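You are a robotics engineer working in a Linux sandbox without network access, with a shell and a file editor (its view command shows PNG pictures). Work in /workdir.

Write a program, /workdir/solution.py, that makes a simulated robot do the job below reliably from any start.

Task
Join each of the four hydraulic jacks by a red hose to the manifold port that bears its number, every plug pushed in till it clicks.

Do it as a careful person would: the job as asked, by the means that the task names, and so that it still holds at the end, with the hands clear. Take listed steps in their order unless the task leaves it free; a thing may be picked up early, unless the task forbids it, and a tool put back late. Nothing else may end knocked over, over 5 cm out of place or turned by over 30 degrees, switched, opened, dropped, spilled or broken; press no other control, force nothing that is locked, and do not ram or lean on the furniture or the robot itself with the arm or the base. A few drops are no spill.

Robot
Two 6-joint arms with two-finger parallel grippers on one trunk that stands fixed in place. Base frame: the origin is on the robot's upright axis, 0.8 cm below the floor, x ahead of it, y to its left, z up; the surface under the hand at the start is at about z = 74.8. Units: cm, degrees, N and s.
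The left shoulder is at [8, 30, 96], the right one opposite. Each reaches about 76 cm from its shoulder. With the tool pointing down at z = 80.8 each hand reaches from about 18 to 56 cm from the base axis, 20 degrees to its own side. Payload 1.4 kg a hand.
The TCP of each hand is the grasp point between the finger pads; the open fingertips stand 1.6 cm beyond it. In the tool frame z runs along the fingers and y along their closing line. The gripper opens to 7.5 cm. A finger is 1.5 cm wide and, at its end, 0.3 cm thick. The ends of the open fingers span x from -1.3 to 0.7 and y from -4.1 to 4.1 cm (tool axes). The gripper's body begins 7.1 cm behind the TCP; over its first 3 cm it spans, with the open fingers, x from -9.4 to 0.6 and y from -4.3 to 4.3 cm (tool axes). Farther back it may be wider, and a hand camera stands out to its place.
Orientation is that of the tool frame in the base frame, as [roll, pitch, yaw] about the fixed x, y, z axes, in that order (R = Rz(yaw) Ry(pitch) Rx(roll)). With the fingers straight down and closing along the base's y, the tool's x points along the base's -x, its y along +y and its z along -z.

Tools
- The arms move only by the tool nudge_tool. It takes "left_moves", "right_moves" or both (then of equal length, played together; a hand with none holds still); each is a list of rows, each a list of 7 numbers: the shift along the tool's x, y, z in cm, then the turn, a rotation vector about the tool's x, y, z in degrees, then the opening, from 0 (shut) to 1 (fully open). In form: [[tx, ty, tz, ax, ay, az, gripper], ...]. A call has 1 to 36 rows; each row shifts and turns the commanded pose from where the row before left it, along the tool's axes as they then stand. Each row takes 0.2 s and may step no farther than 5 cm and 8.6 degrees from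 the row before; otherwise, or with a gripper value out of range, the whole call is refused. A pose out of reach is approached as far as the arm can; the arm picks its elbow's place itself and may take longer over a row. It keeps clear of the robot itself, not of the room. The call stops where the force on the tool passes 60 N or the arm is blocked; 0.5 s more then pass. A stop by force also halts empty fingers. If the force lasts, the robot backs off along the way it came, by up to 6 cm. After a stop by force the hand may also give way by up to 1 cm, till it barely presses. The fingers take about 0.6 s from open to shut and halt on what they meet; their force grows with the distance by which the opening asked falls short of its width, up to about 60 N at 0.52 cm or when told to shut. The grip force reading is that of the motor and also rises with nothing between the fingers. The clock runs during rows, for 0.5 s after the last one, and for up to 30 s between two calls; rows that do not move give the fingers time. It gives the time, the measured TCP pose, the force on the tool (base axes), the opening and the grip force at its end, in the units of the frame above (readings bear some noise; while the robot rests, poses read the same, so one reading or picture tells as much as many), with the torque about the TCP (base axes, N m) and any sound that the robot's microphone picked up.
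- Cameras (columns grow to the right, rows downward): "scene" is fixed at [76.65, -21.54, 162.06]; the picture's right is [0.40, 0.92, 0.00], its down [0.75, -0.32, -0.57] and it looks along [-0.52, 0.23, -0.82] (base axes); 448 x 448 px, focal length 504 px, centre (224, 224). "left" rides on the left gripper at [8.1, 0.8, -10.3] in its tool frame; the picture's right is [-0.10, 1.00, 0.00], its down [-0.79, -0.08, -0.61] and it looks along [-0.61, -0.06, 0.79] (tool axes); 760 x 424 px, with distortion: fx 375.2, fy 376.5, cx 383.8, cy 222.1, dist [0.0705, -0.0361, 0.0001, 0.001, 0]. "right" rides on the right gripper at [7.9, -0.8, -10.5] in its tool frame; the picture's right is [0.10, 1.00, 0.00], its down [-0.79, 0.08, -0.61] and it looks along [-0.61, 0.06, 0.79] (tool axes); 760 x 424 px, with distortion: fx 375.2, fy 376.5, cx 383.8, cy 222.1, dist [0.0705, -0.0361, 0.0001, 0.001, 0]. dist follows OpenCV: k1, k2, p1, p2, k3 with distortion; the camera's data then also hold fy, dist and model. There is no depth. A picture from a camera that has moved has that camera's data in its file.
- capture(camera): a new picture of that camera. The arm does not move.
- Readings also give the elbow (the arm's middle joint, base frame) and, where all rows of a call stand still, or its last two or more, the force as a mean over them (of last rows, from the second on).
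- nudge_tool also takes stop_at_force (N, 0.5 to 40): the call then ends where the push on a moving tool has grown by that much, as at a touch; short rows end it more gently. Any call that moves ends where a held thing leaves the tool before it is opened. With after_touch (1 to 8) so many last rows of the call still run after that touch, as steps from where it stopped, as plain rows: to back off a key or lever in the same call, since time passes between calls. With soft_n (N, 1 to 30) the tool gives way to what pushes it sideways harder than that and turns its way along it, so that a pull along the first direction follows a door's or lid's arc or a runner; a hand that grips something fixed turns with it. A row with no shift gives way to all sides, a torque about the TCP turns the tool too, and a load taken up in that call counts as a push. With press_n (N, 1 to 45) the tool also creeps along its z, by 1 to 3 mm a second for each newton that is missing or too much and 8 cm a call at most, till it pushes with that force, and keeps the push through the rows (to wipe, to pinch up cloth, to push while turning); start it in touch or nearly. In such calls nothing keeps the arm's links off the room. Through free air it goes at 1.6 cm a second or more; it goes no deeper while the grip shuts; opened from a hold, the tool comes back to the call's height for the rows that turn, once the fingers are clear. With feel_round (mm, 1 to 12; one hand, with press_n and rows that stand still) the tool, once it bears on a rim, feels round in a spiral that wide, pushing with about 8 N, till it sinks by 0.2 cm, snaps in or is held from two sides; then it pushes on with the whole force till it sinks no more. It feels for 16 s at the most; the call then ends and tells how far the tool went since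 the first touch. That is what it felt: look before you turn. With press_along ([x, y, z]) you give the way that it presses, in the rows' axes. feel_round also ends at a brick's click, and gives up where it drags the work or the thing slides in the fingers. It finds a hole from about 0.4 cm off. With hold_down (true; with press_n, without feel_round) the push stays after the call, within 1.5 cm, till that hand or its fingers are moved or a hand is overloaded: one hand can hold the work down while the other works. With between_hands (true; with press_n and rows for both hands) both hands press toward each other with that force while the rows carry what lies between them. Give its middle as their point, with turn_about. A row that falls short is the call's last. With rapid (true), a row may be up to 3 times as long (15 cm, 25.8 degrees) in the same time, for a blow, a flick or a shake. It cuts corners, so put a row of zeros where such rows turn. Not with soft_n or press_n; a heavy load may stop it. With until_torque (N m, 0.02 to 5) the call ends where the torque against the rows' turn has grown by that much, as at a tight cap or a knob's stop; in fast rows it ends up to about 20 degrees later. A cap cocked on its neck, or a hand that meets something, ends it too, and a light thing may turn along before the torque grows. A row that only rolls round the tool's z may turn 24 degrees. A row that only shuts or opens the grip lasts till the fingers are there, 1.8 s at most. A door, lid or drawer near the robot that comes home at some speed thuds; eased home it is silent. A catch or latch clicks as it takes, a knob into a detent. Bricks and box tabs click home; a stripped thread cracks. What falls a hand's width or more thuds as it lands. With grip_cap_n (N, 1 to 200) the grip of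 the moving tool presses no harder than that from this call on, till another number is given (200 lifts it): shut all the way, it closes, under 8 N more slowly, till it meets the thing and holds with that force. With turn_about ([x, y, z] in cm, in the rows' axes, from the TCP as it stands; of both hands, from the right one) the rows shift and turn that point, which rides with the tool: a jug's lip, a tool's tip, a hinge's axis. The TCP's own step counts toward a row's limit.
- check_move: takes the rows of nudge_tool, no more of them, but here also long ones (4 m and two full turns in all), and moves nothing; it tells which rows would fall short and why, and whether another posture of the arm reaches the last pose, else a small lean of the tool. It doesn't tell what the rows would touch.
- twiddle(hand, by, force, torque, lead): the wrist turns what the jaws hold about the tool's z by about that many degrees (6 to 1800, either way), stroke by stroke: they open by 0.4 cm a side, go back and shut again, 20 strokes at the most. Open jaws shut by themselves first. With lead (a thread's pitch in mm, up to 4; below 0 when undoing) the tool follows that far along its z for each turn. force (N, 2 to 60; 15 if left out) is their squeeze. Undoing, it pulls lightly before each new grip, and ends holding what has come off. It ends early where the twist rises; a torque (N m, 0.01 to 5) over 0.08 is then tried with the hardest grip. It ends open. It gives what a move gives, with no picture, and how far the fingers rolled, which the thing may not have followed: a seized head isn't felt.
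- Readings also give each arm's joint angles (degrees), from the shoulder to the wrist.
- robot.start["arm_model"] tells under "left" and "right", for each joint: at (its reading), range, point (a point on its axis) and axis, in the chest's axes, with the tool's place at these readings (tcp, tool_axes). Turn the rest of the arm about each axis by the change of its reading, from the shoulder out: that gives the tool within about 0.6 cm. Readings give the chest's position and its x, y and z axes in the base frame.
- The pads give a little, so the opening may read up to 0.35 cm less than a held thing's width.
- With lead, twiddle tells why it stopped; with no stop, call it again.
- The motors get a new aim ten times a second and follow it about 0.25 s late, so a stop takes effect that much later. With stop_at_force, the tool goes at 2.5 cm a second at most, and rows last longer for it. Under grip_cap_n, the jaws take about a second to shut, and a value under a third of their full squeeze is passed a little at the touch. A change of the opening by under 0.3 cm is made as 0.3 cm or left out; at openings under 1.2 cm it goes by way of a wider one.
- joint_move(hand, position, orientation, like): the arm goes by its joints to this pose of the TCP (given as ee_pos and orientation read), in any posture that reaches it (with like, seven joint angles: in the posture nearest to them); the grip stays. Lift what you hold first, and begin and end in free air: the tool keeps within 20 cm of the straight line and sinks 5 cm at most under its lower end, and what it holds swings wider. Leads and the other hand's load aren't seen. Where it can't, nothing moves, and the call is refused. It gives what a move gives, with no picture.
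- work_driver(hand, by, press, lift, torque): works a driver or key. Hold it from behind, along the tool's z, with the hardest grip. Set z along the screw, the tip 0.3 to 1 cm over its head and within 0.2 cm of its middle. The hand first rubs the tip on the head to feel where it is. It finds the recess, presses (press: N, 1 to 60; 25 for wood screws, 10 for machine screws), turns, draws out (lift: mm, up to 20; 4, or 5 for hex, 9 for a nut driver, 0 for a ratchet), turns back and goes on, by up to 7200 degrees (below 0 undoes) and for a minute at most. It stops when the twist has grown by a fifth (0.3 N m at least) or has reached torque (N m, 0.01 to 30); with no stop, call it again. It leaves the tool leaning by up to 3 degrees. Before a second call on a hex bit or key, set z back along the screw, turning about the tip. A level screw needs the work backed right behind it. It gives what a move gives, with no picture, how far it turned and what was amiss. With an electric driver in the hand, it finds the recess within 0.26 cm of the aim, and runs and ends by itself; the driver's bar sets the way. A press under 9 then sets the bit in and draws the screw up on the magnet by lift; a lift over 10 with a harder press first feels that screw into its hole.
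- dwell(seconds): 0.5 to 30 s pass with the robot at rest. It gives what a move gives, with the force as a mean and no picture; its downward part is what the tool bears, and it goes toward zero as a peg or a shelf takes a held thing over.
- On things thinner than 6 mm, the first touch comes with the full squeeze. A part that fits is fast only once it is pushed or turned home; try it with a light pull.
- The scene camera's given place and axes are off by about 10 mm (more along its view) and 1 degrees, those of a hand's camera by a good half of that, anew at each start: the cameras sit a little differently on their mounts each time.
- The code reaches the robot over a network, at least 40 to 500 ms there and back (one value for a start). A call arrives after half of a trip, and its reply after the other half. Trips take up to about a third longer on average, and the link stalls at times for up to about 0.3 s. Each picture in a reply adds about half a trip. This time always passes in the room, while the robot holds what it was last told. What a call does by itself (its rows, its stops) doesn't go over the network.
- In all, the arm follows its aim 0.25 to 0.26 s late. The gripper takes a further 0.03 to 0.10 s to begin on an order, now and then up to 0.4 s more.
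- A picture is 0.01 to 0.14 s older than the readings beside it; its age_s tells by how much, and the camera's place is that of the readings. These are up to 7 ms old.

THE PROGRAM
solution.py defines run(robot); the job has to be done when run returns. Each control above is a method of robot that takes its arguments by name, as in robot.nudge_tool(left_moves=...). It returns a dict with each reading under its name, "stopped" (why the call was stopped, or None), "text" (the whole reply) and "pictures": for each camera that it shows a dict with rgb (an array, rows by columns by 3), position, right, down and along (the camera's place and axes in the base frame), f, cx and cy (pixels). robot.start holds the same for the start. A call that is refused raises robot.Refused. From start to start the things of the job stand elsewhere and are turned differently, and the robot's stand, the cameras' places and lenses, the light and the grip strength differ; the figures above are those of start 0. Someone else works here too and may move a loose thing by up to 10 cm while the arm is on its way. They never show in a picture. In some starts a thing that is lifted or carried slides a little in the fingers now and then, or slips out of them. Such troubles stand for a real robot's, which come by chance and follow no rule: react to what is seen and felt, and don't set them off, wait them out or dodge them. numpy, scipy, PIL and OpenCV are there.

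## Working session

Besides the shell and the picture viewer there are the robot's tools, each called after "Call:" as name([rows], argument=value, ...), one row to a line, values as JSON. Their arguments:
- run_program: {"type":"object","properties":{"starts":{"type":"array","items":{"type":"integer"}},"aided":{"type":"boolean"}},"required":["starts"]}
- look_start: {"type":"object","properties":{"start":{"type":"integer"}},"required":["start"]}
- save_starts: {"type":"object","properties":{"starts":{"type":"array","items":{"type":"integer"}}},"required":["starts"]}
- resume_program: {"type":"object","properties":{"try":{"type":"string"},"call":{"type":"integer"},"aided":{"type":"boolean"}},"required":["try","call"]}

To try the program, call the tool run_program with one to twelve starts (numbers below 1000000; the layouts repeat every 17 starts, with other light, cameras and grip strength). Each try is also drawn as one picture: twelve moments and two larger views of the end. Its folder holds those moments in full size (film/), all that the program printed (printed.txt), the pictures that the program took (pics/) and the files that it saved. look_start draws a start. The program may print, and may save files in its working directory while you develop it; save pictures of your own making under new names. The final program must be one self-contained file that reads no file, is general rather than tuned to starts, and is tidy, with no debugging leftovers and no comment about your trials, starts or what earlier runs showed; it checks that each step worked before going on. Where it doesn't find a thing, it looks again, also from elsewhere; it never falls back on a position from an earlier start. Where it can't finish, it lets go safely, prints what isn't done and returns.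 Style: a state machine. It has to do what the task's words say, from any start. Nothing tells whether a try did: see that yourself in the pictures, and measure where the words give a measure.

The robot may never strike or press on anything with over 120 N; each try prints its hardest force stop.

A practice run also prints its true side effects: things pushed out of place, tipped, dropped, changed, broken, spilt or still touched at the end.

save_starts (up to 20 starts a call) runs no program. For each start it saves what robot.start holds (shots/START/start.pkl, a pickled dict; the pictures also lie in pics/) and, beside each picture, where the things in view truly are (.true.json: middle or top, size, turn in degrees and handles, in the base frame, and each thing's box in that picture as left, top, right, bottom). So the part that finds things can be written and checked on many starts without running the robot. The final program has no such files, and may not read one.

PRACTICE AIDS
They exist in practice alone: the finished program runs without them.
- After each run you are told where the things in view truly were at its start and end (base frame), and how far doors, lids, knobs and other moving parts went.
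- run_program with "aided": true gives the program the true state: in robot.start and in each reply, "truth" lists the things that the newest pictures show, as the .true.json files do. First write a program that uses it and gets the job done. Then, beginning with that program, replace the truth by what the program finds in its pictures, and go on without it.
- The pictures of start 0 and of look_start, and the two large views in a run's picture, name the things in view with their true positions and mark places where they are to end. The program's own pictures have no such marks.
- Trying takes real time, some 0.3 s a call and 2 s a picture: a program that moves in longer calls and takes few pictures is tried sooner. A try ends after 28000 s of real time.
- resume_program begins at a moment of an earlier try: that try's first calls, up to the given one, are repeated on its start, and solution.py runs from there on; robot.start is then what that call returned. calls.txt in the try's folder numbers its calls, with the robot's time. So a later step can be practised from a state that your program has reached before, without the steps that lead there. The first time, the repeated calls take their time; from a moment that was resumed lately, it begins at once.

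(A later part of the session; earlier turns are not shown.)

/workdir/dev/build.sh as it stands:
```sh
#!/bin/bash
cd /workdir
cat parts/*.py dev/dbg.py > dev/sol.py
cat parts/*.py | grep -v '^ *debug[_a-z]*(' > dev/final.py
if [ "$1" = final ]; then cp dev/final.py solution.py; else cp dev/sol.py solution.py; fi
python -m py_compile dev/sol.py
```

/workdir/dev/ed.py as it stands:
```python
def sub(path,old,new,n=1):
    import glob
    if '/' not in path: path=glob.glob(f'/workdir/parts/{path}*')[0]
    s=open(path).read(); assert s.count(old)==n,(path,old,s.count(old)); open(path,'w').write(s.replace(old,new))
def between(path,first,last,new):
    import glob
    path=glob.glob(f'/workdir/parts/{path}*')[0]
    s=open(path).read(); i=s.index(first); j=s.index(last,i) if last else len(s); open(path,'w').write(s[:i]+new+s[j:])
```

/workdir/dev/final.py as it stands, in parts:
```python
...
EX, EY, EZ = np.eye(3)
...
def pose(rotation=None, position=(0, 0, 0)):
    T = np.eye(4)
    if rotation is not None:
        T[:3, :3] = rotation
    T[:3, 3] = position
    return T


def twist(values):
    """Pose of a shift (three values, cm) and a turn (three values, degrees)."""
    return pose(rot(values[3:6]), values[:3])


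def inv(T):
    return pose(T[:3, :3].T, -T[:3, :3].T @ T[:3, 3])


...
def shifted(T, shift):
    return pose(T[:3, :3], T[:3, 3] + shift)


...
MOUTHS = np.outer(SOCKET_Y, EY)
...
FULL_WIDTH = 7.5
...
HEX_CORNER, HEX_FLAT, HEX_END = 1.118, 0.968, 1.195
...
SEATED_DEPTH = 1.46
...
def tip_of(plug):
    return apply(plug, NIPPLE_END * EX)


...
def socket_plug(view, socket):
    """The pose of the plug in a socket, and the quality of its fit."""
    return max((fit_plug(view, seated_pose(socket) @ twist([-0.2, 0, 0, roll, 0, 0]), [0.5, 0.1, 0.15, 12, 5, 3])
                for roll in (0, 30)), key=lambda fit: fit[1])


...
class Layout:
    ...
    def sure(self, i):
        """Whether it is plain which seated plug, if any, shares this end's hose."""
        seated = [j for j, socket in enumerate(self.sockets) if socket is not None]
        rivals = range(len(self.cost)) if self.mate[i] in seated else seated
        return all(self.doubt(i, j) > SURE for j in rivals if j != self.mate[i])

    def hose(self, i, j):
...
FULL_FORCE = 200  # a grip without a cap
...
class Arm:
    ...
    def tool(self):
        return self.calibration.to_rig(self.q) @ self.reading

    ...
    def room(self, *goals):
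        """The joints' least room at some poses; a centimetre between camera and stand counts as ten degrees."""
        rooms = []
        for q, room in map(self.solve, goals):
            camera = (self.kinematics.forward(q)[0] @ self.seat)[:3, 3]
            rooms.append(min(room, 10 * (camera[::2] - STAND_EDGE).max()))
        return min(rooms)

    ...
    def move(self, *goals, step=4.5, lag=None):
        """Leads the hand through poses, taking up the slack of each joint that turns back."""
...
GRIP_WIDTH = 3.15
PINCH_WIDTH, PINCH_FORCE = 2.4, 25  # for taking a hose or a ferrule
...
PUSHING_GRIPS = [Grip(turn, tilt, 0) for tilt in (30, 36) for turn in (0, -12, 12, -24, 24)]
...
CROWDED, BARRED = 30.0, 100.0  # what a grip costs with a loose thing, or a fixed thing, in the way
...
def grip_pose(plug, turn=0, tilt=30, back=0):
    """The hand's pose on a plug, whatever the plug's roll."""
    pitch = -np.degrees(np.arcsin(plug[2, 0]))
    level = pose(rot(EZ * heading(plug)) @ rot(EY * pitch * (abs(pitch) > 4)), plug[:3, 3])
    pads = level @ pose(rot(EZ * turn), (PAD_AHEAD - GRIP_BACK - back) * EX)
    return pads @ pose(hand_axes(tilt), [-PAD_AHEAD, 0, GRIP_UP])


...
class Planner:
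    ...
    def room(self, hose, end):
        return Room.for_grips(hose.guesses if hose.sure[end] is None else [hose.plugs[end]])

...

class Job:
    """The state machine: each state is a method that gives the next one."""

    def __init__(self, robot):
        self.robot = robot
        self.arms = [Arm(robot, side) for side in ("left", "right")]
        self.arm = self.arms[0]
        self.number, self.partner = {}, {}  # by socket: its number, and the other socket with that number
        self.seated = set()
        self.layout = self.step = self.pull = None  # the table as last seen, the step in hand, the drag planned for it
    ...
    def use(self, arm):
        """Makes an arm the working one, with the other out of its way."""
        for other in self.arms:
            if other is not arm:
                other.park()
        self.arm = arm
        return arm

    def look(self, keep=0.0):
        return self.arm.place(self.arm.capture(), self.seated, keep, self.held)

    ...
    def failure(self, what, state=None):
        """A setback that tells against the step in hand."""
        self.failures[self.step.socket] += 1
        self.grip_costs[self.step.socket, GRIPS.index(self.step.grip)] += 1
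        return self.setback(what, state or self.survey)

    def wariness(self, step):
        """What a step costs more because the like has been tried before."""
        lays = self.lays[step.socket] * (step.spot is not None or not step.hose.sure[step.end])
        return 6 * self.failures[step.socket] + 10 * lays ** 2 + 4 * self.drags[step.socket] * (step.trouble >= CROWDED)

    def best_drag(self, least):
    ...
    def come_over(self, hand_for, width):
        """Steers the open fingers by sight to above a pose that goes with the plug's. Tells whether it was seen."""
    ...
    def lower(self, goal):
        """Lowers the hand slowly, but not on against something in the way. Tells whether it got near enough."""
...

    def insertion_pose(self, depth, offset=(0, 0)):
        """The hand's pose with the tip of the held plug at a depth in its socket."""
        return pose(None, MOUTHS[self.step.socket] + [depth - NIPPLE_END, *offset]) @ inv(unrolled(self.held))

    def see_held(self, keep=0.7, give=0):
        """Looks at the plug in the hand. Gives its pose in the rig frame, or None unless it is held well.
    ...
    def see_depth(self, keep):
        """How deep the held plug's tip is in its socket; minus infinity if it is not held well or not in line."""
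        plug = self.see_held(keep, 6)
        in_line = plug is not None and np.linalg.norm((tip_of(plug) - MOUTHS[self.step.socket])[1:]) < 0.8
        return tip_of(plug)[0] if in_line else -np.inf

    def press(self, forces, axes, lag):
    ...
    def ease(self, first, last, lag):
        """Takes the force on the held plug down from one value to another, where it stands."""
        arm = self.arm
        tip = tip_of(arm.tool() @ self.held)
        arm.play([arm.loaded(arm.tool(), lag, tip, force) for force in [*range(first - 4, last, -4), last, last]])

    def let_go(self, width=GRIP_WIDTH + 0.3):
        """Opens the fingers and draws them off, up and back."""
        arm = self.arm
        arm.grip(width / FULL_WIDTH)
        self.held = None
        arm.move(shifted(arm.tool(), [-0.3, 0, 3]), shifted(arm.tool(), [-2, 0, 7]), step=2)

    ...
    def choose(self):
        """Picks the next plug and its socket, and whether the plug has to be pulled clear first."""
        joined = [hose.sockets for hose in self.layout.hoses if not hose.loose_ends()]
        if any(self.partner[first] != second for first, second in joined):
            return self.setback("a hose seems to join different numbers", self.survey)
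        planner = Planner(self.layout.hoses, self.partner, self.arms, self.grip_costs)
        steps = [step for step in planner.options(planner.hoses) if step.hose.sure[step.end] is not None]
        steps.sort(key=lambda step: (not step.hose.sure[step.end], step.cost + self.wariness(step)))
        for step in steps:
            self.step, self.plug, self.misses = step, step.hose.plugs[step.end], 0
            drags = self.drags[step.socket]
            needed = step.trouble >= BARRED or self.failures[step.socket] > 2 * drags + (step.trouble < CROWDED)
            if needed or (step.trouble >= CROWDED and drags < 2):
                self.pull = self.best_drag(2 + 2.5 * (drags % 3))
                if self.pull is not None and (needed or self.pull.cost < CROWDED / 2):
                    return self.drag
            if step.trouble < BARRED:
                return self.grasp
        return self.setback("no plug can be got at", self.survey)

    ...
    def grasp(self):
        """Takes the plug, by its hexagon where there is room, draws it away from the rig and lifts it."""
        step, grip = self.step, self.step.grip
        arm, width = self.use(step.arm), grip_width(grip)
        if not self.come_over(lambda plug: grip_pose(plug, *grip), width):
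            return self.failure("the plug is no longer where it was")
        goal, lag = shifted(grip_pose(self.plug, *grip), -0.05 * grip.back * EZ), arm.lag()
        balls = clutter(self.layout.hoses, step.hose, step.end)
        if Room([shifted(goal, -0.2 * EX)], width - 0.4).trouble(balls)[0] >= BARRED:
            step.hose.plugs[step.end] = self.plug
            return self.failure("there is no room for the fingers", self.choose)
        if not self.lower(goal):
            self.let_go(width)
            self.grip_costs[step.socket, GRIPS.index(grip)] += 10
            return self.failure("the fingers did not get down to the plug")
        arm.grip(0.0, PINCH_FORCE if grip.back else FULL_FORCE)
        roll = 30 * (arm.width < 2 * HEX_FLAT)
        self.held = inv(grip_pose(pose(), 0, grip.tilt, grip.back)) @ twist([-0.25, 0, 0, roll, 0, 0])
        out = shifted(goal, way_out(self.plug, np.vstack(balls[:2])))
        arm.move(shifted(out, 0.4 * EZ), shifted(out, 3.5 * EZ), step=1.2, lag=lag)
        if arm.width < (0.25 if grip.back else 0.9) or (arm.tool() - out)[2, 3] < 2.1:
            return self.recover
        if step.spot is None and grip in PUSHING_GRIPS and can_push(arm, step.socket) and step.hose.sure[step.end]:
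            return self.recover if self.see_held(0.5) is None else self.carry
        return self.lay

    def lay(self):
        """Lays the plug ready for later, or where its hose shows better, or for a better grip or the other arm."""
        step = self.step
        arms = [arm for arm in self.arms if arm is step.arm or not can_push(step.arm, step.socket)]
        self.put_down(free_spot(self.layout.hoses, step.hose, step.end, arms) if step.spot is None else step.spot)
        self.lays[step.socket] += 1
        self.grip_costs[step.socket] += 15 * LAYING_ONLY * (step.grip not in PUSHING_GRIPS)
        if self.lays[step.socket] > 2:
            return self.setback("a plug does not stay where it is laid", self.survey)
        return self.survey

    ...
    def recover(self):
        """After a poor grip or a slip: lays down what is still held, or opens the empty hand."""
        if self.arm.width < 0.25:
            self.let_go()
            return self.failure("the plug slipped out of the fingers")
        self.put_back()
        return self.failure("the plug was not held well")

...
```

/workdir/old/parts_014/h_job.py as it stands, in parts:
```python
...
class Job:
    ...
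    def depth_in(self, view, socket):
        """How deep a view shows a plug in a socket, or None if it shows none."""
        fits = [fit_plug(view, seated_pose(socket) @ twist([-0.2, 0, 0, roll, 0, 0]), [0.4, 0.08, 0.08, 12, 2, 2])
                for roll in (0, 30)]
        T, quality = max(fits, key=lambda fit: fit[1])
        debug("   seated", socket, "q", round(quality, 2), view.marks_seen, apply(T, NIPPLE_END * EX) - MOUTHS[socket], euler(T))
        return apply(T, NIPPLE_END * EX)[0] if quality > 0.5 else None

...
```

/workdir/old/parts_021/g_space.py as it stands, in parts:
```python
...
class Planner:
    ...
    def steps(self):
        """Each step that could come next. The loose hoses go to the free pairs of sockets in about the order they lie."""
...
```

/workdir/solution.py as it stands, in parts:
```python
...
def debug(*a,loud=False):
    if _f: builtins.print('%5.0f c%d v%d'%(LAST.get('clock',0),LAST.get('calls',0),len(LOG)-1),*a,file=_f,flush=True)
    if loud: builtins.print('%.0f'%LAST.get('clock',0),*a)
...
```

```bash
cd /workdir; cat parts/e_survey.py parts/f_hose.py
```

```text
# ---------------------------------------------------------------- loose plugs on the table

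PLUG_Z = TABLE_Z + HEX_FLAT
SEATED_DEPTH = 1.46
LYING_SPREAD = [0.5, 0.5, 0.2, 10, 5, 7]


def heading(T):
    return np.degrees(np.arctan2(T[1, 0], T[0, 0]))


def tip_of(plug):
    return apply(plug, NIPPLE_END * EX)


def apart(first, second):
    """The distance along the table between two poses."""
    return np.linalg.norm((first - second)[:2, 3])


def plug_gap(first, second):
    """How unlike two plugs' poses are, in cm on the table."""
    return np.hypot(apart(first, second), wrap(heading(first) - heading(second)) / 15)


def seated_pose(socket):
    return pose(None, MOUTHS[socket] + (SEATED_DEPTH - NIPPLE_END) * EX)


def plug_candidates(view, centre, half_size):
    """Level poses in a patch of the table where brass, steel and red follow each other as on a plug, best first."""
    scale = 4
    xs, ys = (np.arange(c - h, c + h, 1 / scale) for c, h in zip(centre, half_size))
    grid = np.stack(np.meshgrid(xs, ys, [PLUG_Z + 0.5], indexing="ij"), -1)[:, :, 0]
    pixels = view.project(grid)
    tone = sample(view.tone, pixels)
    seen = cv2.erode(view.sees(pixels, 1).astype(np.uint8), np.ones((5, 5)))
    offsets = (np.indices((33, 33)).transpose(1, 2, 0) - 16) / scale
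    headings, scores = np.arange(0, 360, 10), []
    for angle in headings:
        along, across = np.moveaxis(offsets @ rot(EZ * angle)[:2, :2], -1, 0)
        hose, ferrule, hexagon = (np.exp(-((along - x) / length) ** 4 - (across / width) ** 4) for x, length, width
                                  in ((-3.35, 0.45, 0.25), (-1.95, 0.5, 0.4), (0, 0.9, 0.6)))
        red = cv2.filter2D(tone[..., 1], -1, hose / hose.sum() - ferrule / ferrule.sum()) / 0.8
        brass = cv2.filter2D(tone[..., 2], -1, hexagon / hexagon.sum() - ferrule / ferrule.sum()) / 0.45
        scores.append(np.minimum(red, brass) + 0.2 * (red + brass))
    scores = np.array(scores) * seen
    score, angle = scores.max(0), headings[scores.argmax(0)]
    peaks = np.argwhere((score == ndimage.maximum_filter(score, 7)) & (score > 0.75))
    return [pose(rot(EZ * angle[i, j]), [xs[i], ys[j], PLUG_Z])
            for i, j in sorted(peaks, key=lambda p: -score[tuple(p)])]


def find_plugs(view, centre=(-20, 0), half_size=(20, 55)):
    """The plugs that lie in a patch of the table, each as its pose and the quality of its fit."""
    found = []
    for guess in plug_candidates(view, centre, half_size)[:20]:
        T, quality = fit_plug(view, guess, LYING_SPREAD)
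        if quality > 0.62 and T[2, 3] < PLUG_Z + 2:
            found.append((T, quality))
    return distinct(found)


def behind_socket(view, plug, sockets):
    """Whether the plug in one of some sockets is in line with what seems a plug on the table."""
    sight = unit((plug - view.T)[:3, 3])
    return any(np.linalg.norm(np.cross(sight, (seated_pose(socket) - view.T)[:3, 3])) < 0.8 for socket in sockets)


def distinct(found):
    """Of plugs found at the same place, the best."""
    kept = []
    for T, quality in sorted(found, key=lambda plug: -plug[1]):
        if all(np.linalg.norm((T - other)[:3, 3]) > 1.5 for other, _ in kept):
            kept.append((T, quality))
    return kept


def socket_plug(view, socket):
    """The pose of the plug in a socket, and the quality of its fit."""
    return max((fit_plug(view, seated_pose(socket) @ twist([-0.2, 0, 0, roll, 0, 0]), [0.5, 0.1, 0.15, 12, 5, 3])
                for roll in (0, 30)), key=lambda fit: fit[1])


def bore_shows(view, socket):
    grey = cv2.GaussianBlur(view.rgb.astype(np.float32).mean(2), (0, 0), 0.6)
    return match_patch(view, grey, MOUTHS[socket], [mouth_template(14)], 0.3, 14)[1].max() > 0.8


# ---------------------------------------------------------------- which plugs share a hose

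HOSE_LENGTH, HOSE_STEP = 37.0, 0.5
HOSE_Z = TABLE_Z + HOSE_RADIUS
HOSE_GAP = 6.0  # between the plugs of a hose that lies at ease
NO_HOSE = 35.0  # what it costs to pair two ends with no hose seen between them
SURE = 15.0  # the lead in cost from which a pairing is trusted
# How far a loose end lies beside the place that the other end is brought to, and the least and the most afterwards.
LANDING = np.array([[-6, -1, 2, 4, 6.5, 10, 14, 20, 28],
                    [-3, 0, 3.9, 5.2, 6.8, 9.5, 12.5, 13.5, 13.5],
                    [0, 5.5, 6, 7, 9.5, 12.2, 15, 18.5, 19.5]])
# By that gap, how far the loose plug stays behind and by how much it is turned away.
TRAILING = np.array([[-1, 5, 9, 12, 15, 18, 20], [0.9, 1, 1.9, 4.2, 8.2, 10.2, 13.7], [-32, -3, 16, 28, 50, 60, 75]])


def hose_map(view, plugs):
    """What a step of a hose's middle line costs at each pixel: little on a red ridge, more beside it."""
    colour = cv2.GaussianBlur(view.rgb.astype(np.float32), (0, 0), 0.6)
    red = colour[..., 0] - colour[..., 1]
    stubs = view.project(np.reshape([apply(T, (FERRULE_END - 0.6) * EX) for T in plugs], (-1, 3)))
    table = view.project(np.stack(np.meshgrid(np.arange(-28, -2), np.arange(-25, 25), [TABLE_Z]), -1))
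    low = np.median(sample(red, table[view.sees(table)]))
    usual = np.median(sample(red, stubs[view.sees(stubs)])) - low if view.sees(stubs).any() else 60
    ridge = (red - low) / np.maximum(cv2.dilate(red, np.ones((25, 25))) - low, max(0.6 * usual, 10))
    cost = 3 * np.clip(0.95 - ridge, 0, 1) ** 1.5
    off_table = red < 0.35 * low
    cost[off_table | (view.clear == 0)] = 0.5
    cost[[0, -1]] = cost[:, [0, -1]] = 0.5
    return cost


def sag(length):
    """The share of a plug's height over the table that its hose still has after some length."""
    return 1 / (1 + (np.maximum(length, 0) / 9) ** 3)


def follow_hose(view, plug, others):
    """Follows the hose that leaves a plug, by a beam search.

    Gives what it costs to end at each of the others, and the traces there: rows of x, y, z and the picture's cost."""
    turns = np.array([-28, -18, -10, -4, 0, 4, 10, 18, 28])
    start = apply(plug, FERRULE_END * EX)
    ends = np.array([apply(T, FERRULE_END * EX) for T in others])
    ends_at, ends_way = ends[:, 0] + 1j * ends[:, 1], np.array([heading(T) for T in others])
    way = np.full(5, heading(plug) + 180)
    at = complex(*start[:2]) + 1j * np.exp(1j * np.radians(way)) * np.linspace(-0.4, 0.4, 5)
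    cost, best = np.zeros(5), np.full(len(others), NO_HOSE)
    trail, traces, heights = at[:, None], [None] * len(others), [start[2]]
    for length in np.arange(HOSE_STEP, 1.25 * HOSE_LENGTH, HOSE_STEP):
        before = np.repeat(at, len(turns))
        way = (way[:, None] + turns).ravel()
        at = before + HOSE_STEP * np.exp(1j * np.radians(way))
        height = HOSE_Z + 0.1 + (start[2] - HOSE_Z) * sag(length)
        height += (ends[:, 2].min() - HOSE_Z) * sag(HOSE_LENGTH - length)
        line = np.stack([(before + at) / 2, at])
        seen = sample(view.hose_cost, view.project(np.stack([line.real, line.imag, height + 0 * line.real], -1)))
        cost = (cost[:, None] + (turns / 16) ** 2).ravel() + seen.mean(0) - 0.1
        order = np.argsort(cost)
        cells = np.rint(at.real * 5) + 1000 * np.rint(at.imag * 5) + 1e6 * np.rint(way % 360 / 8)
        order = order[np.sort(np.unique(cells[order], return_index=True)[1])][:700]
        at, way, cost = at[order], way[order], cost[order]
        trail = np.c_[trail[order // len(turns)], at]
        heights.append(height)
        arrival = (cost[:, None] + np.abs((at[:, None] - ends_at) / 0.6) ** 2
                   + (wrap(way[:, None] - ends_way) / 20) ** 2 + 5 * np.log1p(((length - HOSE_LENGTH) / 1.2) ** 2))
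        for j in np.flatnonzero(arrival.min(0) < best):
            path = trail[arrival[:, j].argmin()]
            points = np.c_[path.real, path.imag, heights]
            best[j], traces[j] = arrival[:, j].min(), np.c_[points, sample(view.hose_cost, view.project(points))]
    return best, traces


def upper_end(trace):
    """The end whose leg lies across the other and shades it, or None if the legs keep apart."""
    gaps = cdist(trace[:, :2], trace[:, :2]) + HOSE_LENGTH * np.tri(len(trace), k=20)
    shades = [trace[max(0, k - 2):k + 3, 3].mean() for k in np.unravel_index(gaps.argmin(), gaps.shape)]
    return int(np.argmin(shades)) if gaps.min() < 2 * HOSE_RADIUS else None


def pairings(items):
    """All ways to split an even number of items into pairs."""
    if not items:
        yield []
    for k in range(1, len(items)):
        for rest in pairings(items[1:k] + items[k + 1:]):
            yield [(items[0], items[k])] + rest


def hairpin(first, second):
    """The likely middle line of a hose between two plugs."""
    t = np.linspace(0, 1, 200)[:, None]
    for handle in np.arange(4, 30):
        a, b, c, d = (apply(T, (FERRULE_END - back) * EX) for T, back in
                      ((first, 0), (first, handle), (second, handle), (second, 0)))
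        curve = (1 - t) ** 3 * a + 3 * t * (1 - t) * ((1 - t) * b + t * c) + t ** 3 * d
        run = np.r_[0, np.cumsum(np.linalg.norm(np.diff(curve, axis=0), axis=1))]
        if run[-1] > HOSE_LENGTH - 1:
            break
    lengths = np.arange(0, run[-1], HOSE_STEP)
    heights = HOSE_Z + (a[2] - HOSE_Z) * sag(lengths) + (d[2] - HOSE_Z) * sag(run[-1] - lengths)
    return np.c_[np.interp(lengths, run, curve[:, 0]), np.interp(lengths, run, curve[:, 1]), heights]


def trailing_pose(end, lead, gap):
    """How the loose end of a hose lies at ease, at some gap beside the plug at its other end."""
    side = 1 - 2 * end
    behind, turn = (np.interp(gap, TRAILING[0], row) for row in TRAILING[1:])
    return pose(rot(EZ * side * turn), [lead[0, 3] - behind, lead[1, 3] + side * gap, PLUG_Z])


class Hose:
    """A hose's middle line and, for its left and its right end: the plug's pose, its socket (None while it is loose)
    and whether it surely belongs to this hose (None if it was not seen; guesses then tells where it may be)."""

    def __init__(self, plugs, sockets, sure=(True, True), trace=None, guesses=()):
        self.traced = trace is not None
        line = trace[:, :3] if self.traced else hairpin(*plugs)
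        way = np.unwrap(np.arctan2(*np.diff(line, axis=0).T[1::-1]))
        order = 1 if way[-1] > way[0] else -1
        self.plugs, self.sockets, self.sure = (list(both)[::order] for both in (plugs, sockets, sure))
        self.line, self.guesses = line[::order], guesses
        self.upper = upper_end(trace[::order]) if self.traced else None

    def loose_ends(self):
        return [end for end in (0, 1) if self.sockets[end] is None]

    def line_from(self, end):
        return self.line[::-1] if end else self.line

    def gap(self, end, place):
        """How far an end lies beside a pose, toward its own side."""
        return (1 - 2 * end) * (self.plugs[end] - place)[1, 3]

    def after(self, end, goal, socket=None):
        """The hose as it is likely to lie with an end brought to a pose, on the table or in a socket.

        It tries to keep its bend, so a loose other end is pulled along where it is left far behind."""
        other = self.sockets[1 - end]
        if other is None:
            gaps = np.linspace(*(np.interp(self.gap(1 - end, goal), LANDING[0], row) for row in LANDING[1:]), 5)
            guesses = [trailing_pose(1 - end, goal, gap) for gap in gaps]
            return Hose((goal, guesses[2]), (socket, None), (True, None), guesses=guesses)
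        if socket is None:
            return Hose((goal, self.plugs[1 - end]), (None, other))
        return likely_hose(*sorted([socket, other]))


@functools.lru_cache(None)
def likely_hose(*sockets):
    return Hose([seated_pose(socket) for socket in sockets], sockets)


def gather(sightings):
    """Tells which plugs of different views are the same. Gives, best plug first, its pose and quality by view."""
    plugs = []
    for view, found in sightings:
        gaps = np.array([[min(3, plug_gap(T, nearest_sight(plug))) for plug in plugs] for T, _ in found])
        same = dict(zip(*linear_sum_assignment(gaps.reshape(len(found), len(plugs)))))
        for k, fit in enumerate(found):
            if k in same and gaps[k, same[k]] < 3:
                plugs[same[k]][view] = fit
            else:
                plugs.append({view: fit})
    return sorted(plugs, key=lambda plug: -sum(quality - 0.5 for _, quality in plug.values()))


def nearest_sight(plug):
    return plug[min(plug, key=lambda view: np.linalg.norm((view.T - plug[view][0])[:3, 3]))][0]


class Layout:
    """The plugs, and which of them share a hose.

    sightings holds views, each with the loose plugs found in it; before is the layout as it last was."""

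    def __init__(self, sightings, seated, partner, before):
        count, plugs = 8 - len(seated), gather(sightings)
        self.surplus = sum(max(quality for _, quality in plug.values()) > 0.72 for plug in plugs) - count
        self.missing = max(0, count - len(plugs))
        self.sockets = [None] * len(plugs[:count])
        self.sockets += [socket for socket in sorted(seated) if partner[socket] not in seated]
        fixed = [seated_pose(socket) for socket in self.sockets if socket is not None]
        self.ends = [nearest_sight(plug) for plug in plugs[:count]] + fixed
        self.cost = np.zeros((len(self.ends) + self.missing,) * 2)
        self.cost[len(self.ends) - len(fixed):len(self.ends), len(self.ends) - len(fixed):len(self.ends)] = 2 * SURE
        places = np.reshape([T[:2, 3] for T in self.ends], (-1, 2))
        self.cost[:len(places), :len(places)] += 0.5 * np.maximum(cdist(places, places) - 18, 0)
        self.traces = {}
        for view, _ in sightings:
            loose = [plug[view][0] if view in plug else T for plug, T in zip(plugs[:count], self.ends)]
            self.trace(view, loose + fixed)
        if self.ends and before is not None and before.ends:
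            self.recall(before)
        self.ranked = sorted(((sum(self.cost[pair] for pair in pairs), dict(pairs + [pair[::-1] for pair in pairs]))
                              for pairs in pairings(list(range(len(self.cost))))), key=lambda entry: entry[0])
        self.mate = self.ranked[0][1]
        self.hoses = [self.hose(i, j) for i, j in self.mate.items() if i < j and i < len(self.ends)]
        self.hoses += [joined_hose([view for view, _ in sightings], (socket, partner[socket]))
                       for socket in seated if IS_JACK[socket] and partner[socket] in seated]

    def trace(self, view, ends):
        """Adds what one view tells; its own places of the plugs fit its picture best."""
        cost = np.full(self.cost.shape, NO_HOSE)
        for i, end in enumerate(ends):
            cost[i, :len(ends)], traces = follow_hose(view, end, ends)
            for j, trace in enumerate(traces):
                rank = cost[i, j] + np.linalg.norm((view.T - end)[:3, 3])
                if trace is not None and rank < self.traces.get((i, j), (np.inf,))[0]:
                    self.traces[i, j] = rank, trace
        self.cost += (cost + cost.T) / 2

    def recall(self, before):
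        """Adds what is known from before about plugs that lie about where they did."""
        gaps = np.array([[plug_gap(T, U) for U in before.ends] for T in self.ends])
        change = 2 * np.log1p(gaps ** 2) + gaps * [[0.3 if socket is None else 5] for socket in self.sockets]
        count, size = len(before.ends), len(self.ends)
        known = np.array([[0.7 * min(before.doubt(i, j), 30) for j in range(count)] for i in range(count)])
        self.cost[:size, :size] += (change[:, None, :, None] + known + change[None, :, None, :]).min((2, 3))

    def note_move(self, old, new):
        """Notes that some plugs were brought somewhere else."""
        gaps = [[plug_gap(T, end) for end in self.ends] for T in old]
        for k, i in zip(*linear_sum_assignment(gaps)):
            self.ends[i] = new[k]

    def doubt(self, i, j):
        """How much worse than the best the best pairing is that joins two ends."""
        return next((cost for cost, mate in self.ranked if mate[i] == j), np.inf) - self.ranked[0][0]

    def sure(self, i):
        """Whether it is plain which seated plug, if any, shares this end's hose."""
        seated = [j for j, socket in enumerate(self.sockets) if socket is not None]
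        rivals = range(len(self.cost)) if self.mate[i] in seated else seated
        return all(self.doubt(i, j) > SURE for j in rivals if j != self.mate[i])

    def hose(self, i, j):
        if j >= len(self.ends):
            unseen = self.ends[i] @ pose(None, -np.sign(self.ends[i][1, 3]) * HOSE_GAP * EY)
            unseen[2, 3] = PLUG_Z
            return Hose((self.ends[i], unseen), (self.sockets[i], None), (self.sure(i), None), guesses=[unseen])
        forth, back = self.traces.get((j, i)), self.traces.get((i, j))
        trace = forth[1] if forth else back[1][::-1] if back else None
        return Hose(*zip(*[(self.ends[k], self.sockets[k], self.sure(k)) for k in (j, i)]), trace)


def joined_hose(views, sockets):
    """A hose that is seated at both ends, as the nearest view shows it."""
    first, second = map(seated_pose, sockets)
    view = min(views, key=lambda view: np.linalg.norm((2 * view.T - first - second)[:3, 3]))
    return Hose((first, second), sockets, trace=follow_hose(view, first, [second])[1][0])
```

```bash
cd /workdir; cat parts/d_plug.py; cat dev/dbg.py
```

```text
# ---------------------------------------------------------------- plugs
# Plug frame: origin in the middle of the brass hexagon, x toward the nipple, z square to a flat.

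HEX_CORNER, HEX_FLAT, HEX_END = 1.118, 0.968, 1.195
FERRULE_RADIUS, FERRULE_END = 0.64, -2.75
NIPPLE_RADIUS, NIPPLE_END = 0.4, 2.75
HOSE_RADIUS = 0.35


def around(angle):
    """Directions square to a plug's axis."""
    angle = np.radians(angle)
    return np.stack([0 * angle, np.cos(angle), np.sin(angle)], -1)


def inside_plug(points):
    x, radius = points[..., 0], np.hypot(points[..., 1], points[..., 2]) + 0.02
    flat = np.abs(points @ around(np.array([30, 90, 150])).T).max(-1) + 0.02
    return (((np.abs(x) < HEX_END - 0.02) & (flat < HEX_FLAT))
            | ((x < 0) & (x > FERRULE_END + 0.02) & (radius < FERRULE_RADIUS))
            | ((x < NIPPLE_END - 0.2) & (x > FERRULE_END - 2) & (radius < HOSE_RADIUS)))


def plug_edges(eye):
    """Points on the edges of a plug that show from eye, and the edges' directions, in the plug frame."""
    lines = []
    corners = HEX_CORNER * around(np.arange(6) * 60.0)
    for corner, before in zip(corners, np.roll(corners, 1, 0)):
        lines.append((corner - HEX_END * EX, corner + HEX_END * EX, 5))
        lines += [(corner + end * EX, before + end * EX, 3) for end in (-HEX_END, HEX_END)]
    facing = np.degrees(np.arctan2(eye[2], eye[1]))
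    for radius, first, last, count in ((FERRULE_RADIUS, -HEX_END, FERRULE_END + 0.2, 4),
                                       (NIPPLE_RADIUS, HEX_END, NIPPLE_END - 0.2, 3),
                                       (HOSE_RADIUS, FERRULE_END, FERRULE_END - 0.7, 2)):
        spread = np.degrees(np.arccos(min(1, radius / np.hypot(eye[1], eye[2]))))
        for side in radius * around(facing + np.array([-spread, spread])):
            lines.append((side + first * EX, side + last * EX, count))
    for radius, x, arc in ((FERRULE_RADIUS, -HEX_END, 60), (HOSE_RADIUS + 0.03, FERRULE_END + 0.02, 30)):
        for angle in facing + np.arange(-arc, arc + 1, 30):
            ends = radius * around(angle + np.array([-1, 1])) + x * EX
            lines.append((*ends, 1))
    points = np.vstack([a + np.outer((np.arange(n) + 0.5) / n, b - a) for a, b, n in lines])
    tangents = np.vstack([np.tile(unit(b - a), (n, 1)) for a, b, n in lines])
    sight = points[:, None] + unit(eye - points)[:, None] * np.arange(0.1, 5, 0.1)[:, None]
    shown = ~inside_plug(sight).any(1)
    return points[shown], tangents[shown]


def mask_plug(view, T):
    """Marks the part of a picture that a plug hides."""
    rings = [x * EX + radius * around(np.arange(0, 360, 30)) for x, radius in
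             ((-HEX_END, HEX_CORNER + 0.05), (HEX_END, HEX_CORNER + 0.05), (NIPPLE_END, NIPPLE_RADIUS))]
    outline = cv2.convexHull(np.rint(view.project(apply(T, np.vstack(rings)))).astype(np.int32))
    cv2.fillConvexPoly(view.clear, outline, 0)


def tones(view):
    """A picture as brightness, red against green and green against blue, all as logarithms."""
    level = np.log(cv2.GaussianBlur(view.rgb.astype(np.float32), (0, 0), 0.6) + 14)
    return np.dstack([level.mean(2), 1.5 * (level[..., 0] - level[..., 1]), 1.5 * (level[..., 1] - level[..., 2])])


def plug_spots(eye):
    """Points on the side of a plug toward eye: a row each on its hose, its ferrule and its hexagon."""
    facing = np.degrees(np.arctan2(eye[2], eye[1]))
    return np.array([[x * EX + radius * around(facing + turn)
                      for x in np.linspace(first, last, 4) for turn in (-40, 40)]
                     for radius, first, last in ((HOSE_RADIUS, FERRULE_END - 0.15, FERRULE_END - 0.8),
                                                 (FERRULE_RADIUS, -HEX_END - 0.15, FERRULE_END + 0.3),
                                                 (HEX_FLAT, 0.15 - HEX_END, HEX_END - 0.15))])


def plug_colours(tone):
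    """From the tones at a plug's spots: how much redder its hose and yellower its hexagon is than its ferrule."""
    hose, ferrule, hexagon = np.moveaxis(tone.mean(-2), -2, 0)
    return (hose - ferrule)[..., 1] / 0.8, (hexagon - ferrule)[..., 2] / 0.45


def moved(points, twists):
    """Points under each of many small motions."""
    turns = Rotation.from_rotvec(twists[:, 3:], degrees=True).as_matrix()
    return np.einsum("nij,pj->npi", turns, points) + twists[:, None, :3]


def search_plug(view, T, spread, count=1200):
    """Moves a plug's pose, within about spread (shifts and turns in its own frame), onto its picture."""
    random = np.random.default_rng(0)
    scale = view.K[0, 0] / np.linalg.norm(T[:3, 3] - view.T[:3, 3])
    mean, cov = np.zeros(6), np.diag(np.square(spread))
    for blur in np.maximum(0.8, scale * np.array([0.12, 0.09, 0.06, 0.04, 0.03])):
        image = cv2.GaussianBlur(view.tone, (0, 0), blur)
        at = T @ twist(mean)
        eye = apply(inv(at), view.T[:3, 3])
        points, tangents = plug_edges(eye)
        pixels, normals = edge_normals(view, apply(at, points), tangents @ at[:3, :3].T)
        shown = view.sees(pixels, 2)
        if shown.sum() < 12:
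            break
        twists = random.multivariate_normal(mean, cov, count)
        pixels, across = view.project(apply(T, moved(points[shown], twists))), normals[shown] * blur
        step = np.linalg.norm(sample(image, pixels + across) - sample(image, pixels - across), axis=-1)
        spots = view.project(apply(T, moved(plug_spots(eye).reshape(-1, 3), twists)))
        red, brass = plug_colours(sample(view.tone, spots).reshape(count, 3, -1, 3))
        score = np.minimum(step / 0.25, 1).mean(1) + 0.15 * red + 0.1 * brass
        score -= 0.004 * np.square(twists / spread).sum(1)
        best = twists[np.argsort(-score)[:count // 30]]
        mean, cov = best.mean(0), np.cov(best.T) + 0.08 * cov
    return T @ twist(mean)


def find_edges(view, T, reach):
    """The picture's edges next to those of a plug: its points, the pixels found, their normals, and if found."""
    points, tangents = plug_edges(apply(inv(T), view.T[:3, 3]))
    pixels, normals = edge_normals(view, apply(T, points), tangents @ T[:3, :3].T)
    shown = view.sees(pixels, 3)
    points, pixels, normals = points[shown], pixels[shown], normals[shown]
    if not shown.any():
        return points, pixels, normals, shown[shown]
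    offsets = np.arange(-reach - 0.75, reach + 0.8, 0.25)
    along = normals[:, None, None, ::-1] * [1, -1] * np.linspace(-2, 2, 5)[:, None]
    profile = sample(view.tone, (pixels[:, None] + normals[:, None] * offsets[:, None])[:, :, None] + along).mean(2)
    step, offsets = np.linalg.norm(profile[:, 6:] - profile[:, :-6], axis=-1), offsets[3:-3]
    best = (step * np.exp(-0.3 * (offsets / reach) ** 2)).argmax(1)
    found = (best > 0) & (best < len(offsets) - 1) & (step.max(1) > 0.04)
    return points, pixels + normals * offsets[best, None], normals, found


def fit_plug(view, guess, spread, vivid=1.0):
    """A plug's pose from its edges, starting at a guess; also how well edges and colours agree, from 0 to 1.

    vivid is the share of their usual contrast from which the colours agree fully."""
    spread = np.asarray(spread, float)
    T = search_plug(view, guess, spread)
    offset = inv(guess) @ T
    x = np.r_[offset[:3, 3], rotvec(offset[:3, :3])]
    for reach in (3, 2, 2):
        points, pixels, normals, found = find_edges(view, T, reach)
        if found.sum() < 12:
            return T, 0.0

        def misses(x):
            return np.sum((view.project(apply(guess @ twist(x), points)) - pixels) * normals, 1) / 0.6

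        x = robust_fit(lambda x: misses(x)[found], x, np.zeros(6), np.diag(spread ** -2), 1.0)[0]
        T = guess @ twist(x)
    spots = view.project(apply(T, plug_spots(apply(inv(T), view.T[:3, 3]))))
    colours = np.clip(plug_colours(sample(view.tone, spots)), 0, vivid) / vivid
    if not view.sees(spots[0]).all():
        colours[0] = max(colours[0], 0.8)
    return T, float(np.mean(found & (np.abs(misses(x)) < 1.7)) * colours.min())


def track_plug(view, last):
    """A held plug's pose and the quality of its fit, from where it last was.

    Seen from behind, it fits fairly well at a wrong pitch too, so a new pose has to fit plainly better."""
    fits = [fit_plug(view, last, [0.15, 0.08, 0.12, 4, 1.2, 1.5], 0.55)]
    near = [[0, 0, 0, 0, pitch, 0] for pitch in (-3, 0, 3)]
    far = [[x, 0, 0, roll, pitch, 0] for x in (-0.5, 0.5) for roll in (0, 30) for pitch in (-8, 0, 5)]
    for good, starts in ((0.88, near), (0.78, far)):
        if max(quality for _, quality in fits) < good:
            fits += [fit_plug(view, last @ twist(start), [0.4, 0.12, 0.35, 8, 1.2, 3], 0.55) for start in starts]
    return max(fits, key=lambda fit: fit[1] - np.linalg.norm(fit[0] - last, axis=0) @ [0.8, 0.2, 0, 0.08])


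# ---- debug
import pickle, time, builtins, traceback
np.set_printoptions(precision=2,suppress=True,linewidth=220,legacy='1.25')
LOG=[]; STATS=[]; _f=None; LAST={}; LAYOUTS=[]; CHECK={}
def euler(T): return Rotation.from_matrix(T[:3,:3]).as_euler('xyz',degrees=True)
def debug(*a,loud=False):
    if _f: builtins.print('%5.0f c%d v%d'%(LAST.get('clock',0),LAST.get('calls',0),len(LOG)-1),*a,file=_f,flush=True)
    if loud: builtins.print('%.0f'%LAST.get('clock',0),*a)
def debug_set(o,**k): o.__dict__.update(k)
def debug_reply(arm,r):
    LAST['clock']=r.get('clock',LAST.get('clock')); LAST['truth']=r.get('truth'); LAST['calls']=LAST.get('calls',-2)+1; LAST['F']=r.get(arm.side+'_ft_force')
    extra=[l for l in r['text'].split('\n') if not l.startswith(('left_','right_','chest','clock','stops so far')) and 'joints allow' not in l and 'mean force' not in l and l.strip()]
    if extra and LAST['clock']>0 and (LAST['F'] or 'heard' in r['text']): debug('   !!',arm.side,[e[:90] for e in extra],'F',LAST['F'])
def debug_view(arm,v):
    LOG.append(dict(side=arm.side,jpg=cv2.imencode('.jpg',v.rgb,[cv2.IMWRITE_JPEG_QUALITY,94,cv2.IMWRITE_JPEG_SAMPLING_FACTOR,cv2.IMWRITE_JPEG_SAMPLING_FACTOR_444])[1],K=v.K,dist=v.dist,given=v.given,T=v.T,q=v.q,n=v.marks_seen,marks=getattr(v,'marks',None),x=arm.calibration.x.copy(),truth=LAST['truth'],tool=arm.tool(),clear=cv2.imencode('.png',v.clear)[1],width=arm.width,command=arm.command,reading=arm.reading,clock=LAST['clock'],held=getattr(LAST.get('job'),'held',None),plug=getattr(LAST.get('job'),'plug',None)))
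    v.index=len(LOG)-1
def debug_layout(layout,sightings):
    LAYOUTS.append(dict(hoses=[dict(h.__dict__) for h in layout.hoses],views=[v.index for v,_ in sightings],cost=layout.cost,seated=set(LAST['job'].seated),call=LAST['calls'],x=[a.calibration.x.copy() for a in LAST['job'].arms]))
def debug_stat(click,socket,force,shove,misses):
    if click: STATS.append('%d:%s'%(socket,'+'.join(map(str,shove or [force])))+'m'*misses)
def debug_state(job,state):
    LAST['job']=job
    debug('==',state.__name__,job.arm.side,job.step and job.step.socket)
    if state.__name__=='survey':
        CHECK[LAST['calls']]=dict(clock=LAST['clock'],arm=job.arms.index(job.arm),job={k:copy.deepcopy(getattr(job,k)) for k in 'number partner seated failures drags lays setbacks shunned grip_costs'.split()},
            layout=job.layout and dict(ends=list(job.layout.ends),ranked=job.layout.ranked),
            arms=[dict(x=a.calibration.x.copy(),cov=a.calibration.cov.copy(),rest={k:copy.deepcopy(getattr(a,k)) for k in 'clicks q reading width command opening seat slack adrift'.split()}) for a in job.arms])
def _resume(robot):
    Ds=[pickle.load(open(f'/workdir/runs/{name}/state.pkl','rb')) for name in open('/workdir/dev/resume.txt').read().split()]
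    D,call,c=min(((D,k,c) for D in Ds for k,c in D['check'].items()),key=lambda e:abs(e[2]['clock']-robot.start['clock'])+3*sum(np.linalg.norm(a['rest']['reading'][:3,3]-robot.start[s+'_ee_pos']) for a,s in zip(e[2]['arms'],('left','right'))))
    class R: pass
    r=R(); r.start=D['start']; r.nudge_tool=robot.nudge_tool; r.capture=robot.capture; r.Refused=robot.Refused; LAST['start']=D['start']
    job=Job(r); job.__dict__.update(c['job']); job.arm=job.arms[c['arm']]; LAST['calls']=call; LAST['clock']=c['clock']
    if c['layout']: job.layout=Layout.__new__(Layout); job.layout.__dict__.update(c['layout'])
    for a,d in zip(job.arms,c['arms']): a.calibration.x,a.calibration.cov=d['x'],d['cov']; a.__dict__.update(d['rest'])
    job.locate=job.survey; job.run()
_run=run
def run(robot):
    global _f
    _f=open('log.txt','w'); t=time.time(); LAST['start']=robot.start
    try: _resume(robot) if robot.start['clock']>1 else _run(robot)
    except Exception: debug(traceback.format_exc(),loud=True)
    finally:
        debug(' '.join(STATS),'views',len(LOG),'real %.0f cpu %.0f'%(time.time()-t,time.process_time()),loud=True)
        pickle.dump(LOG,open('log.pkl','wb')); pickle.dump(dict(layouts=LAYOUTS,check=CHECK,start=LAST['start']),open('state.pkl','wb'))
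```

```bash
cd /workdir; cat > /tmp/e1.py <<'EOF'
from ed import *
sub('e_survey','''def plug_candidates(view''','''def depth_in(plug, socket):
    """How deep a plug's tip is in a socket; minus infinity if it is not in line with it."""
    tip = tip_of(plug) - MOUTHS[socket]
    return tip[0] if np.linalg.norm(tip[1:]) < 0.8 else -np.inf


def plug_candidates(view''')
sub('h_job','''        in_line = plug is not None and np.linalg.norm((tip_of(plug) - MOUTHS[self.step.socket])[1:]) < 0.8
        return tip_of(plug)[0] if in_line else -np.inf
''','''        return -np.inf if plug is None else depth_in(plug, self.step.socket)
''')
sub('h_job','''class Job:
''','''def half_done(step):
    """Whether a step's plug already hangs in its socket."""
    return step.spot is None and depth_in(step.hose.plugs[step.end], step.socket) > 0.5


class Job:
''')
sub('h_job','''        steps.sort(key=lambda step: (not step.hose.sure[step.end], step.cost + self.wariness(step)))
''','''        steps.sort(key=lambda step: (not half_done(step), not step.hose.sure[step.end], self.wary_cost(step)))
''')
sub('h_job','''    def wariness(self, step):
        """What a step costs more because the like has been tried before."""
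        lays = self.lays[step.socket] * (step.spot is not None or not step.hose.sure[step.end])
        return 6 * self.failures[step.socket] + 10 * lays ** 2 + 4 * self.drags[step.socket] * (step.trouble >= CROWDED)
''','''    def wary_cost(self, step):
        """A step's cost, raised where the like has been tried before."""
        lays = self.lays[step.socket] * (step.spot is not None or not step.hose.sure[step.end])
        drags = self.drags[step.socket] * (step.trouble >= CROWDED)
        return step.cost + 6 * self.failures[step.socket] + 10 * lays ** 2 + 4 * drags
''')
sub('h_job','''            drags = self.drags[step.socket]
            debug("chose"''','''            if half_done(step):
                return self.regrasp
            drags = self.drags[step.socket]
            debug("chose"''')
sub('h_job','''        arm.grip(0.0, PINCH_FORCE if grip.back else FULL_FORCE)
        roll = 30 * (arm.width < 2 * HEX_FLAT)
        self.held = inv(grip_pose(pose(), 0, grip.tilt, grip.back)) @ twist([-0.25, 0, 0, roll, 0, 0])
        out =''','''        self.take_hold()
        out =''')
sub('h_job','''    def insertion_pose(self, depth''','''    def take_hold(self):
        """Shuts the fingers on the plug, and notes how it is likely to sit in them."""
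        arm, grip = self.arm, self.step.grip
        arm.grip(0.0, PINCH_FORCE if grip.back else FULL_FORCE)
        roll = 30 * (arm.width < 2 * HEX_FLAT)
        self.held = inv(grip_pose(pose(), 0, grip.tilt, grip.back)) @ twist([-0.25, 0, 0, roll, 0, 0])

    def insertion_pose(self, depth''')
sub('h_job','''    def lay(self):
''','''    def regrasp(self):
        """Takes a new hold on a plug that hangs in its socket, to push it on from there."""
        arm = self.use(max(self.arms, key=lambda arm: arm.room(grip_pose(self.plug))))
        self.step = self.step._replace(arm=arm, grip=PUSHING_GRIPS[0])
        if not (self.come_over(grip_pose, GRIP_WIDTH) and self.lower(grip_pose(self.plug))):
            self.let_go()
            return self.failure("the fingers did not get to the plug in its socket")
        self.take_hold()
        return self.recover if self.see_held(0.5) is None else self.push

    def lay(self):
''')
sub('h_job','''        """After a poor grip or a slip: lays down what is still held, or opens the empty hand."""
        if self.arm.width < 0.25:
''','''        """After a poor grip or a slip: lays down what is still held, unless the plug has stayed in its socket."""
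        T, quality = socket_plug(self.look(), self.step.socket)
        if self.arm.width < 0.25 or (quality > 0.65 and depth_in(T, self.step.socket) > SEATED_DEPTH - 0.4):
''')
EOF
PYTHONPATH=/workdir/dev python /tmp/e1.py
cat > dev/sab.py <<'EOF'


# ---- sabotage (practice only)
_release, _press = Job.release, Job.press
SAB=collections.Counter()
class Abort(Exception): pass
def release(self):
    k=len(self.seated)
    if k in (0,3) and not SAB['r',k]:
        SAB['r',k]=1; debug('SAB unregistered',self.step.socket,loud=True)
        self.let_go(); return self.failure('sab')
    if k in (1,6) and not SAB['r',k]:
        SAB['r',k]=1; debug('SAB recover latched',self.step.socket,loud=True)
        return self.recover
    if k==4 and not SAB['r',k]:
        SAB['r',k]=1; debug('SAB on ferrule',self.step.socket,loud=True)
        self.arm.grip(GRIP_WIDTH/FULL_WIDTH); self.arm.move(shifted(self.arm.tool(),-2.0*EX),step=1); self.arm.grip(0.0)
        return self.recover
    return _release(self)
def press(self,forces,axes,lag):
    k=len(self.seated)
    if k in (2,5,7) and forces[0]==7 and not SAB['p',k]:
        SAB['p',k]=1; self.ease(3,0,lag); raise Abort
    return _press(self,forces,axes,lag)
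_push=Job.push
def push(self):
    try: return _push(self)
    except Abort:
        debug('SAB half in',self.step.socket,loud=True)
        self.let_go(); return self.failure('sab')
Job.release,Job.press,Job.push=release,press,push
EOF
bash dev/build.sh; cat dev/sab.py >> solution.py; python -m py_compile solution.py; awk 'length>120' dev/final.py; grep -n "MOUTHS =" -A2 parts/b_rig.py
```

```text
11:MOUTHS = np.outer(SOCKET_Y, EY)
12-LABELS = MOUTHS + np.where(IS_JACK[:, None], [1.74, 0, 2.79], [3.23, 0, 2.96])
13-LABEL_SIZE = np.where(IS_JACK, 2.35, 2.23)
```

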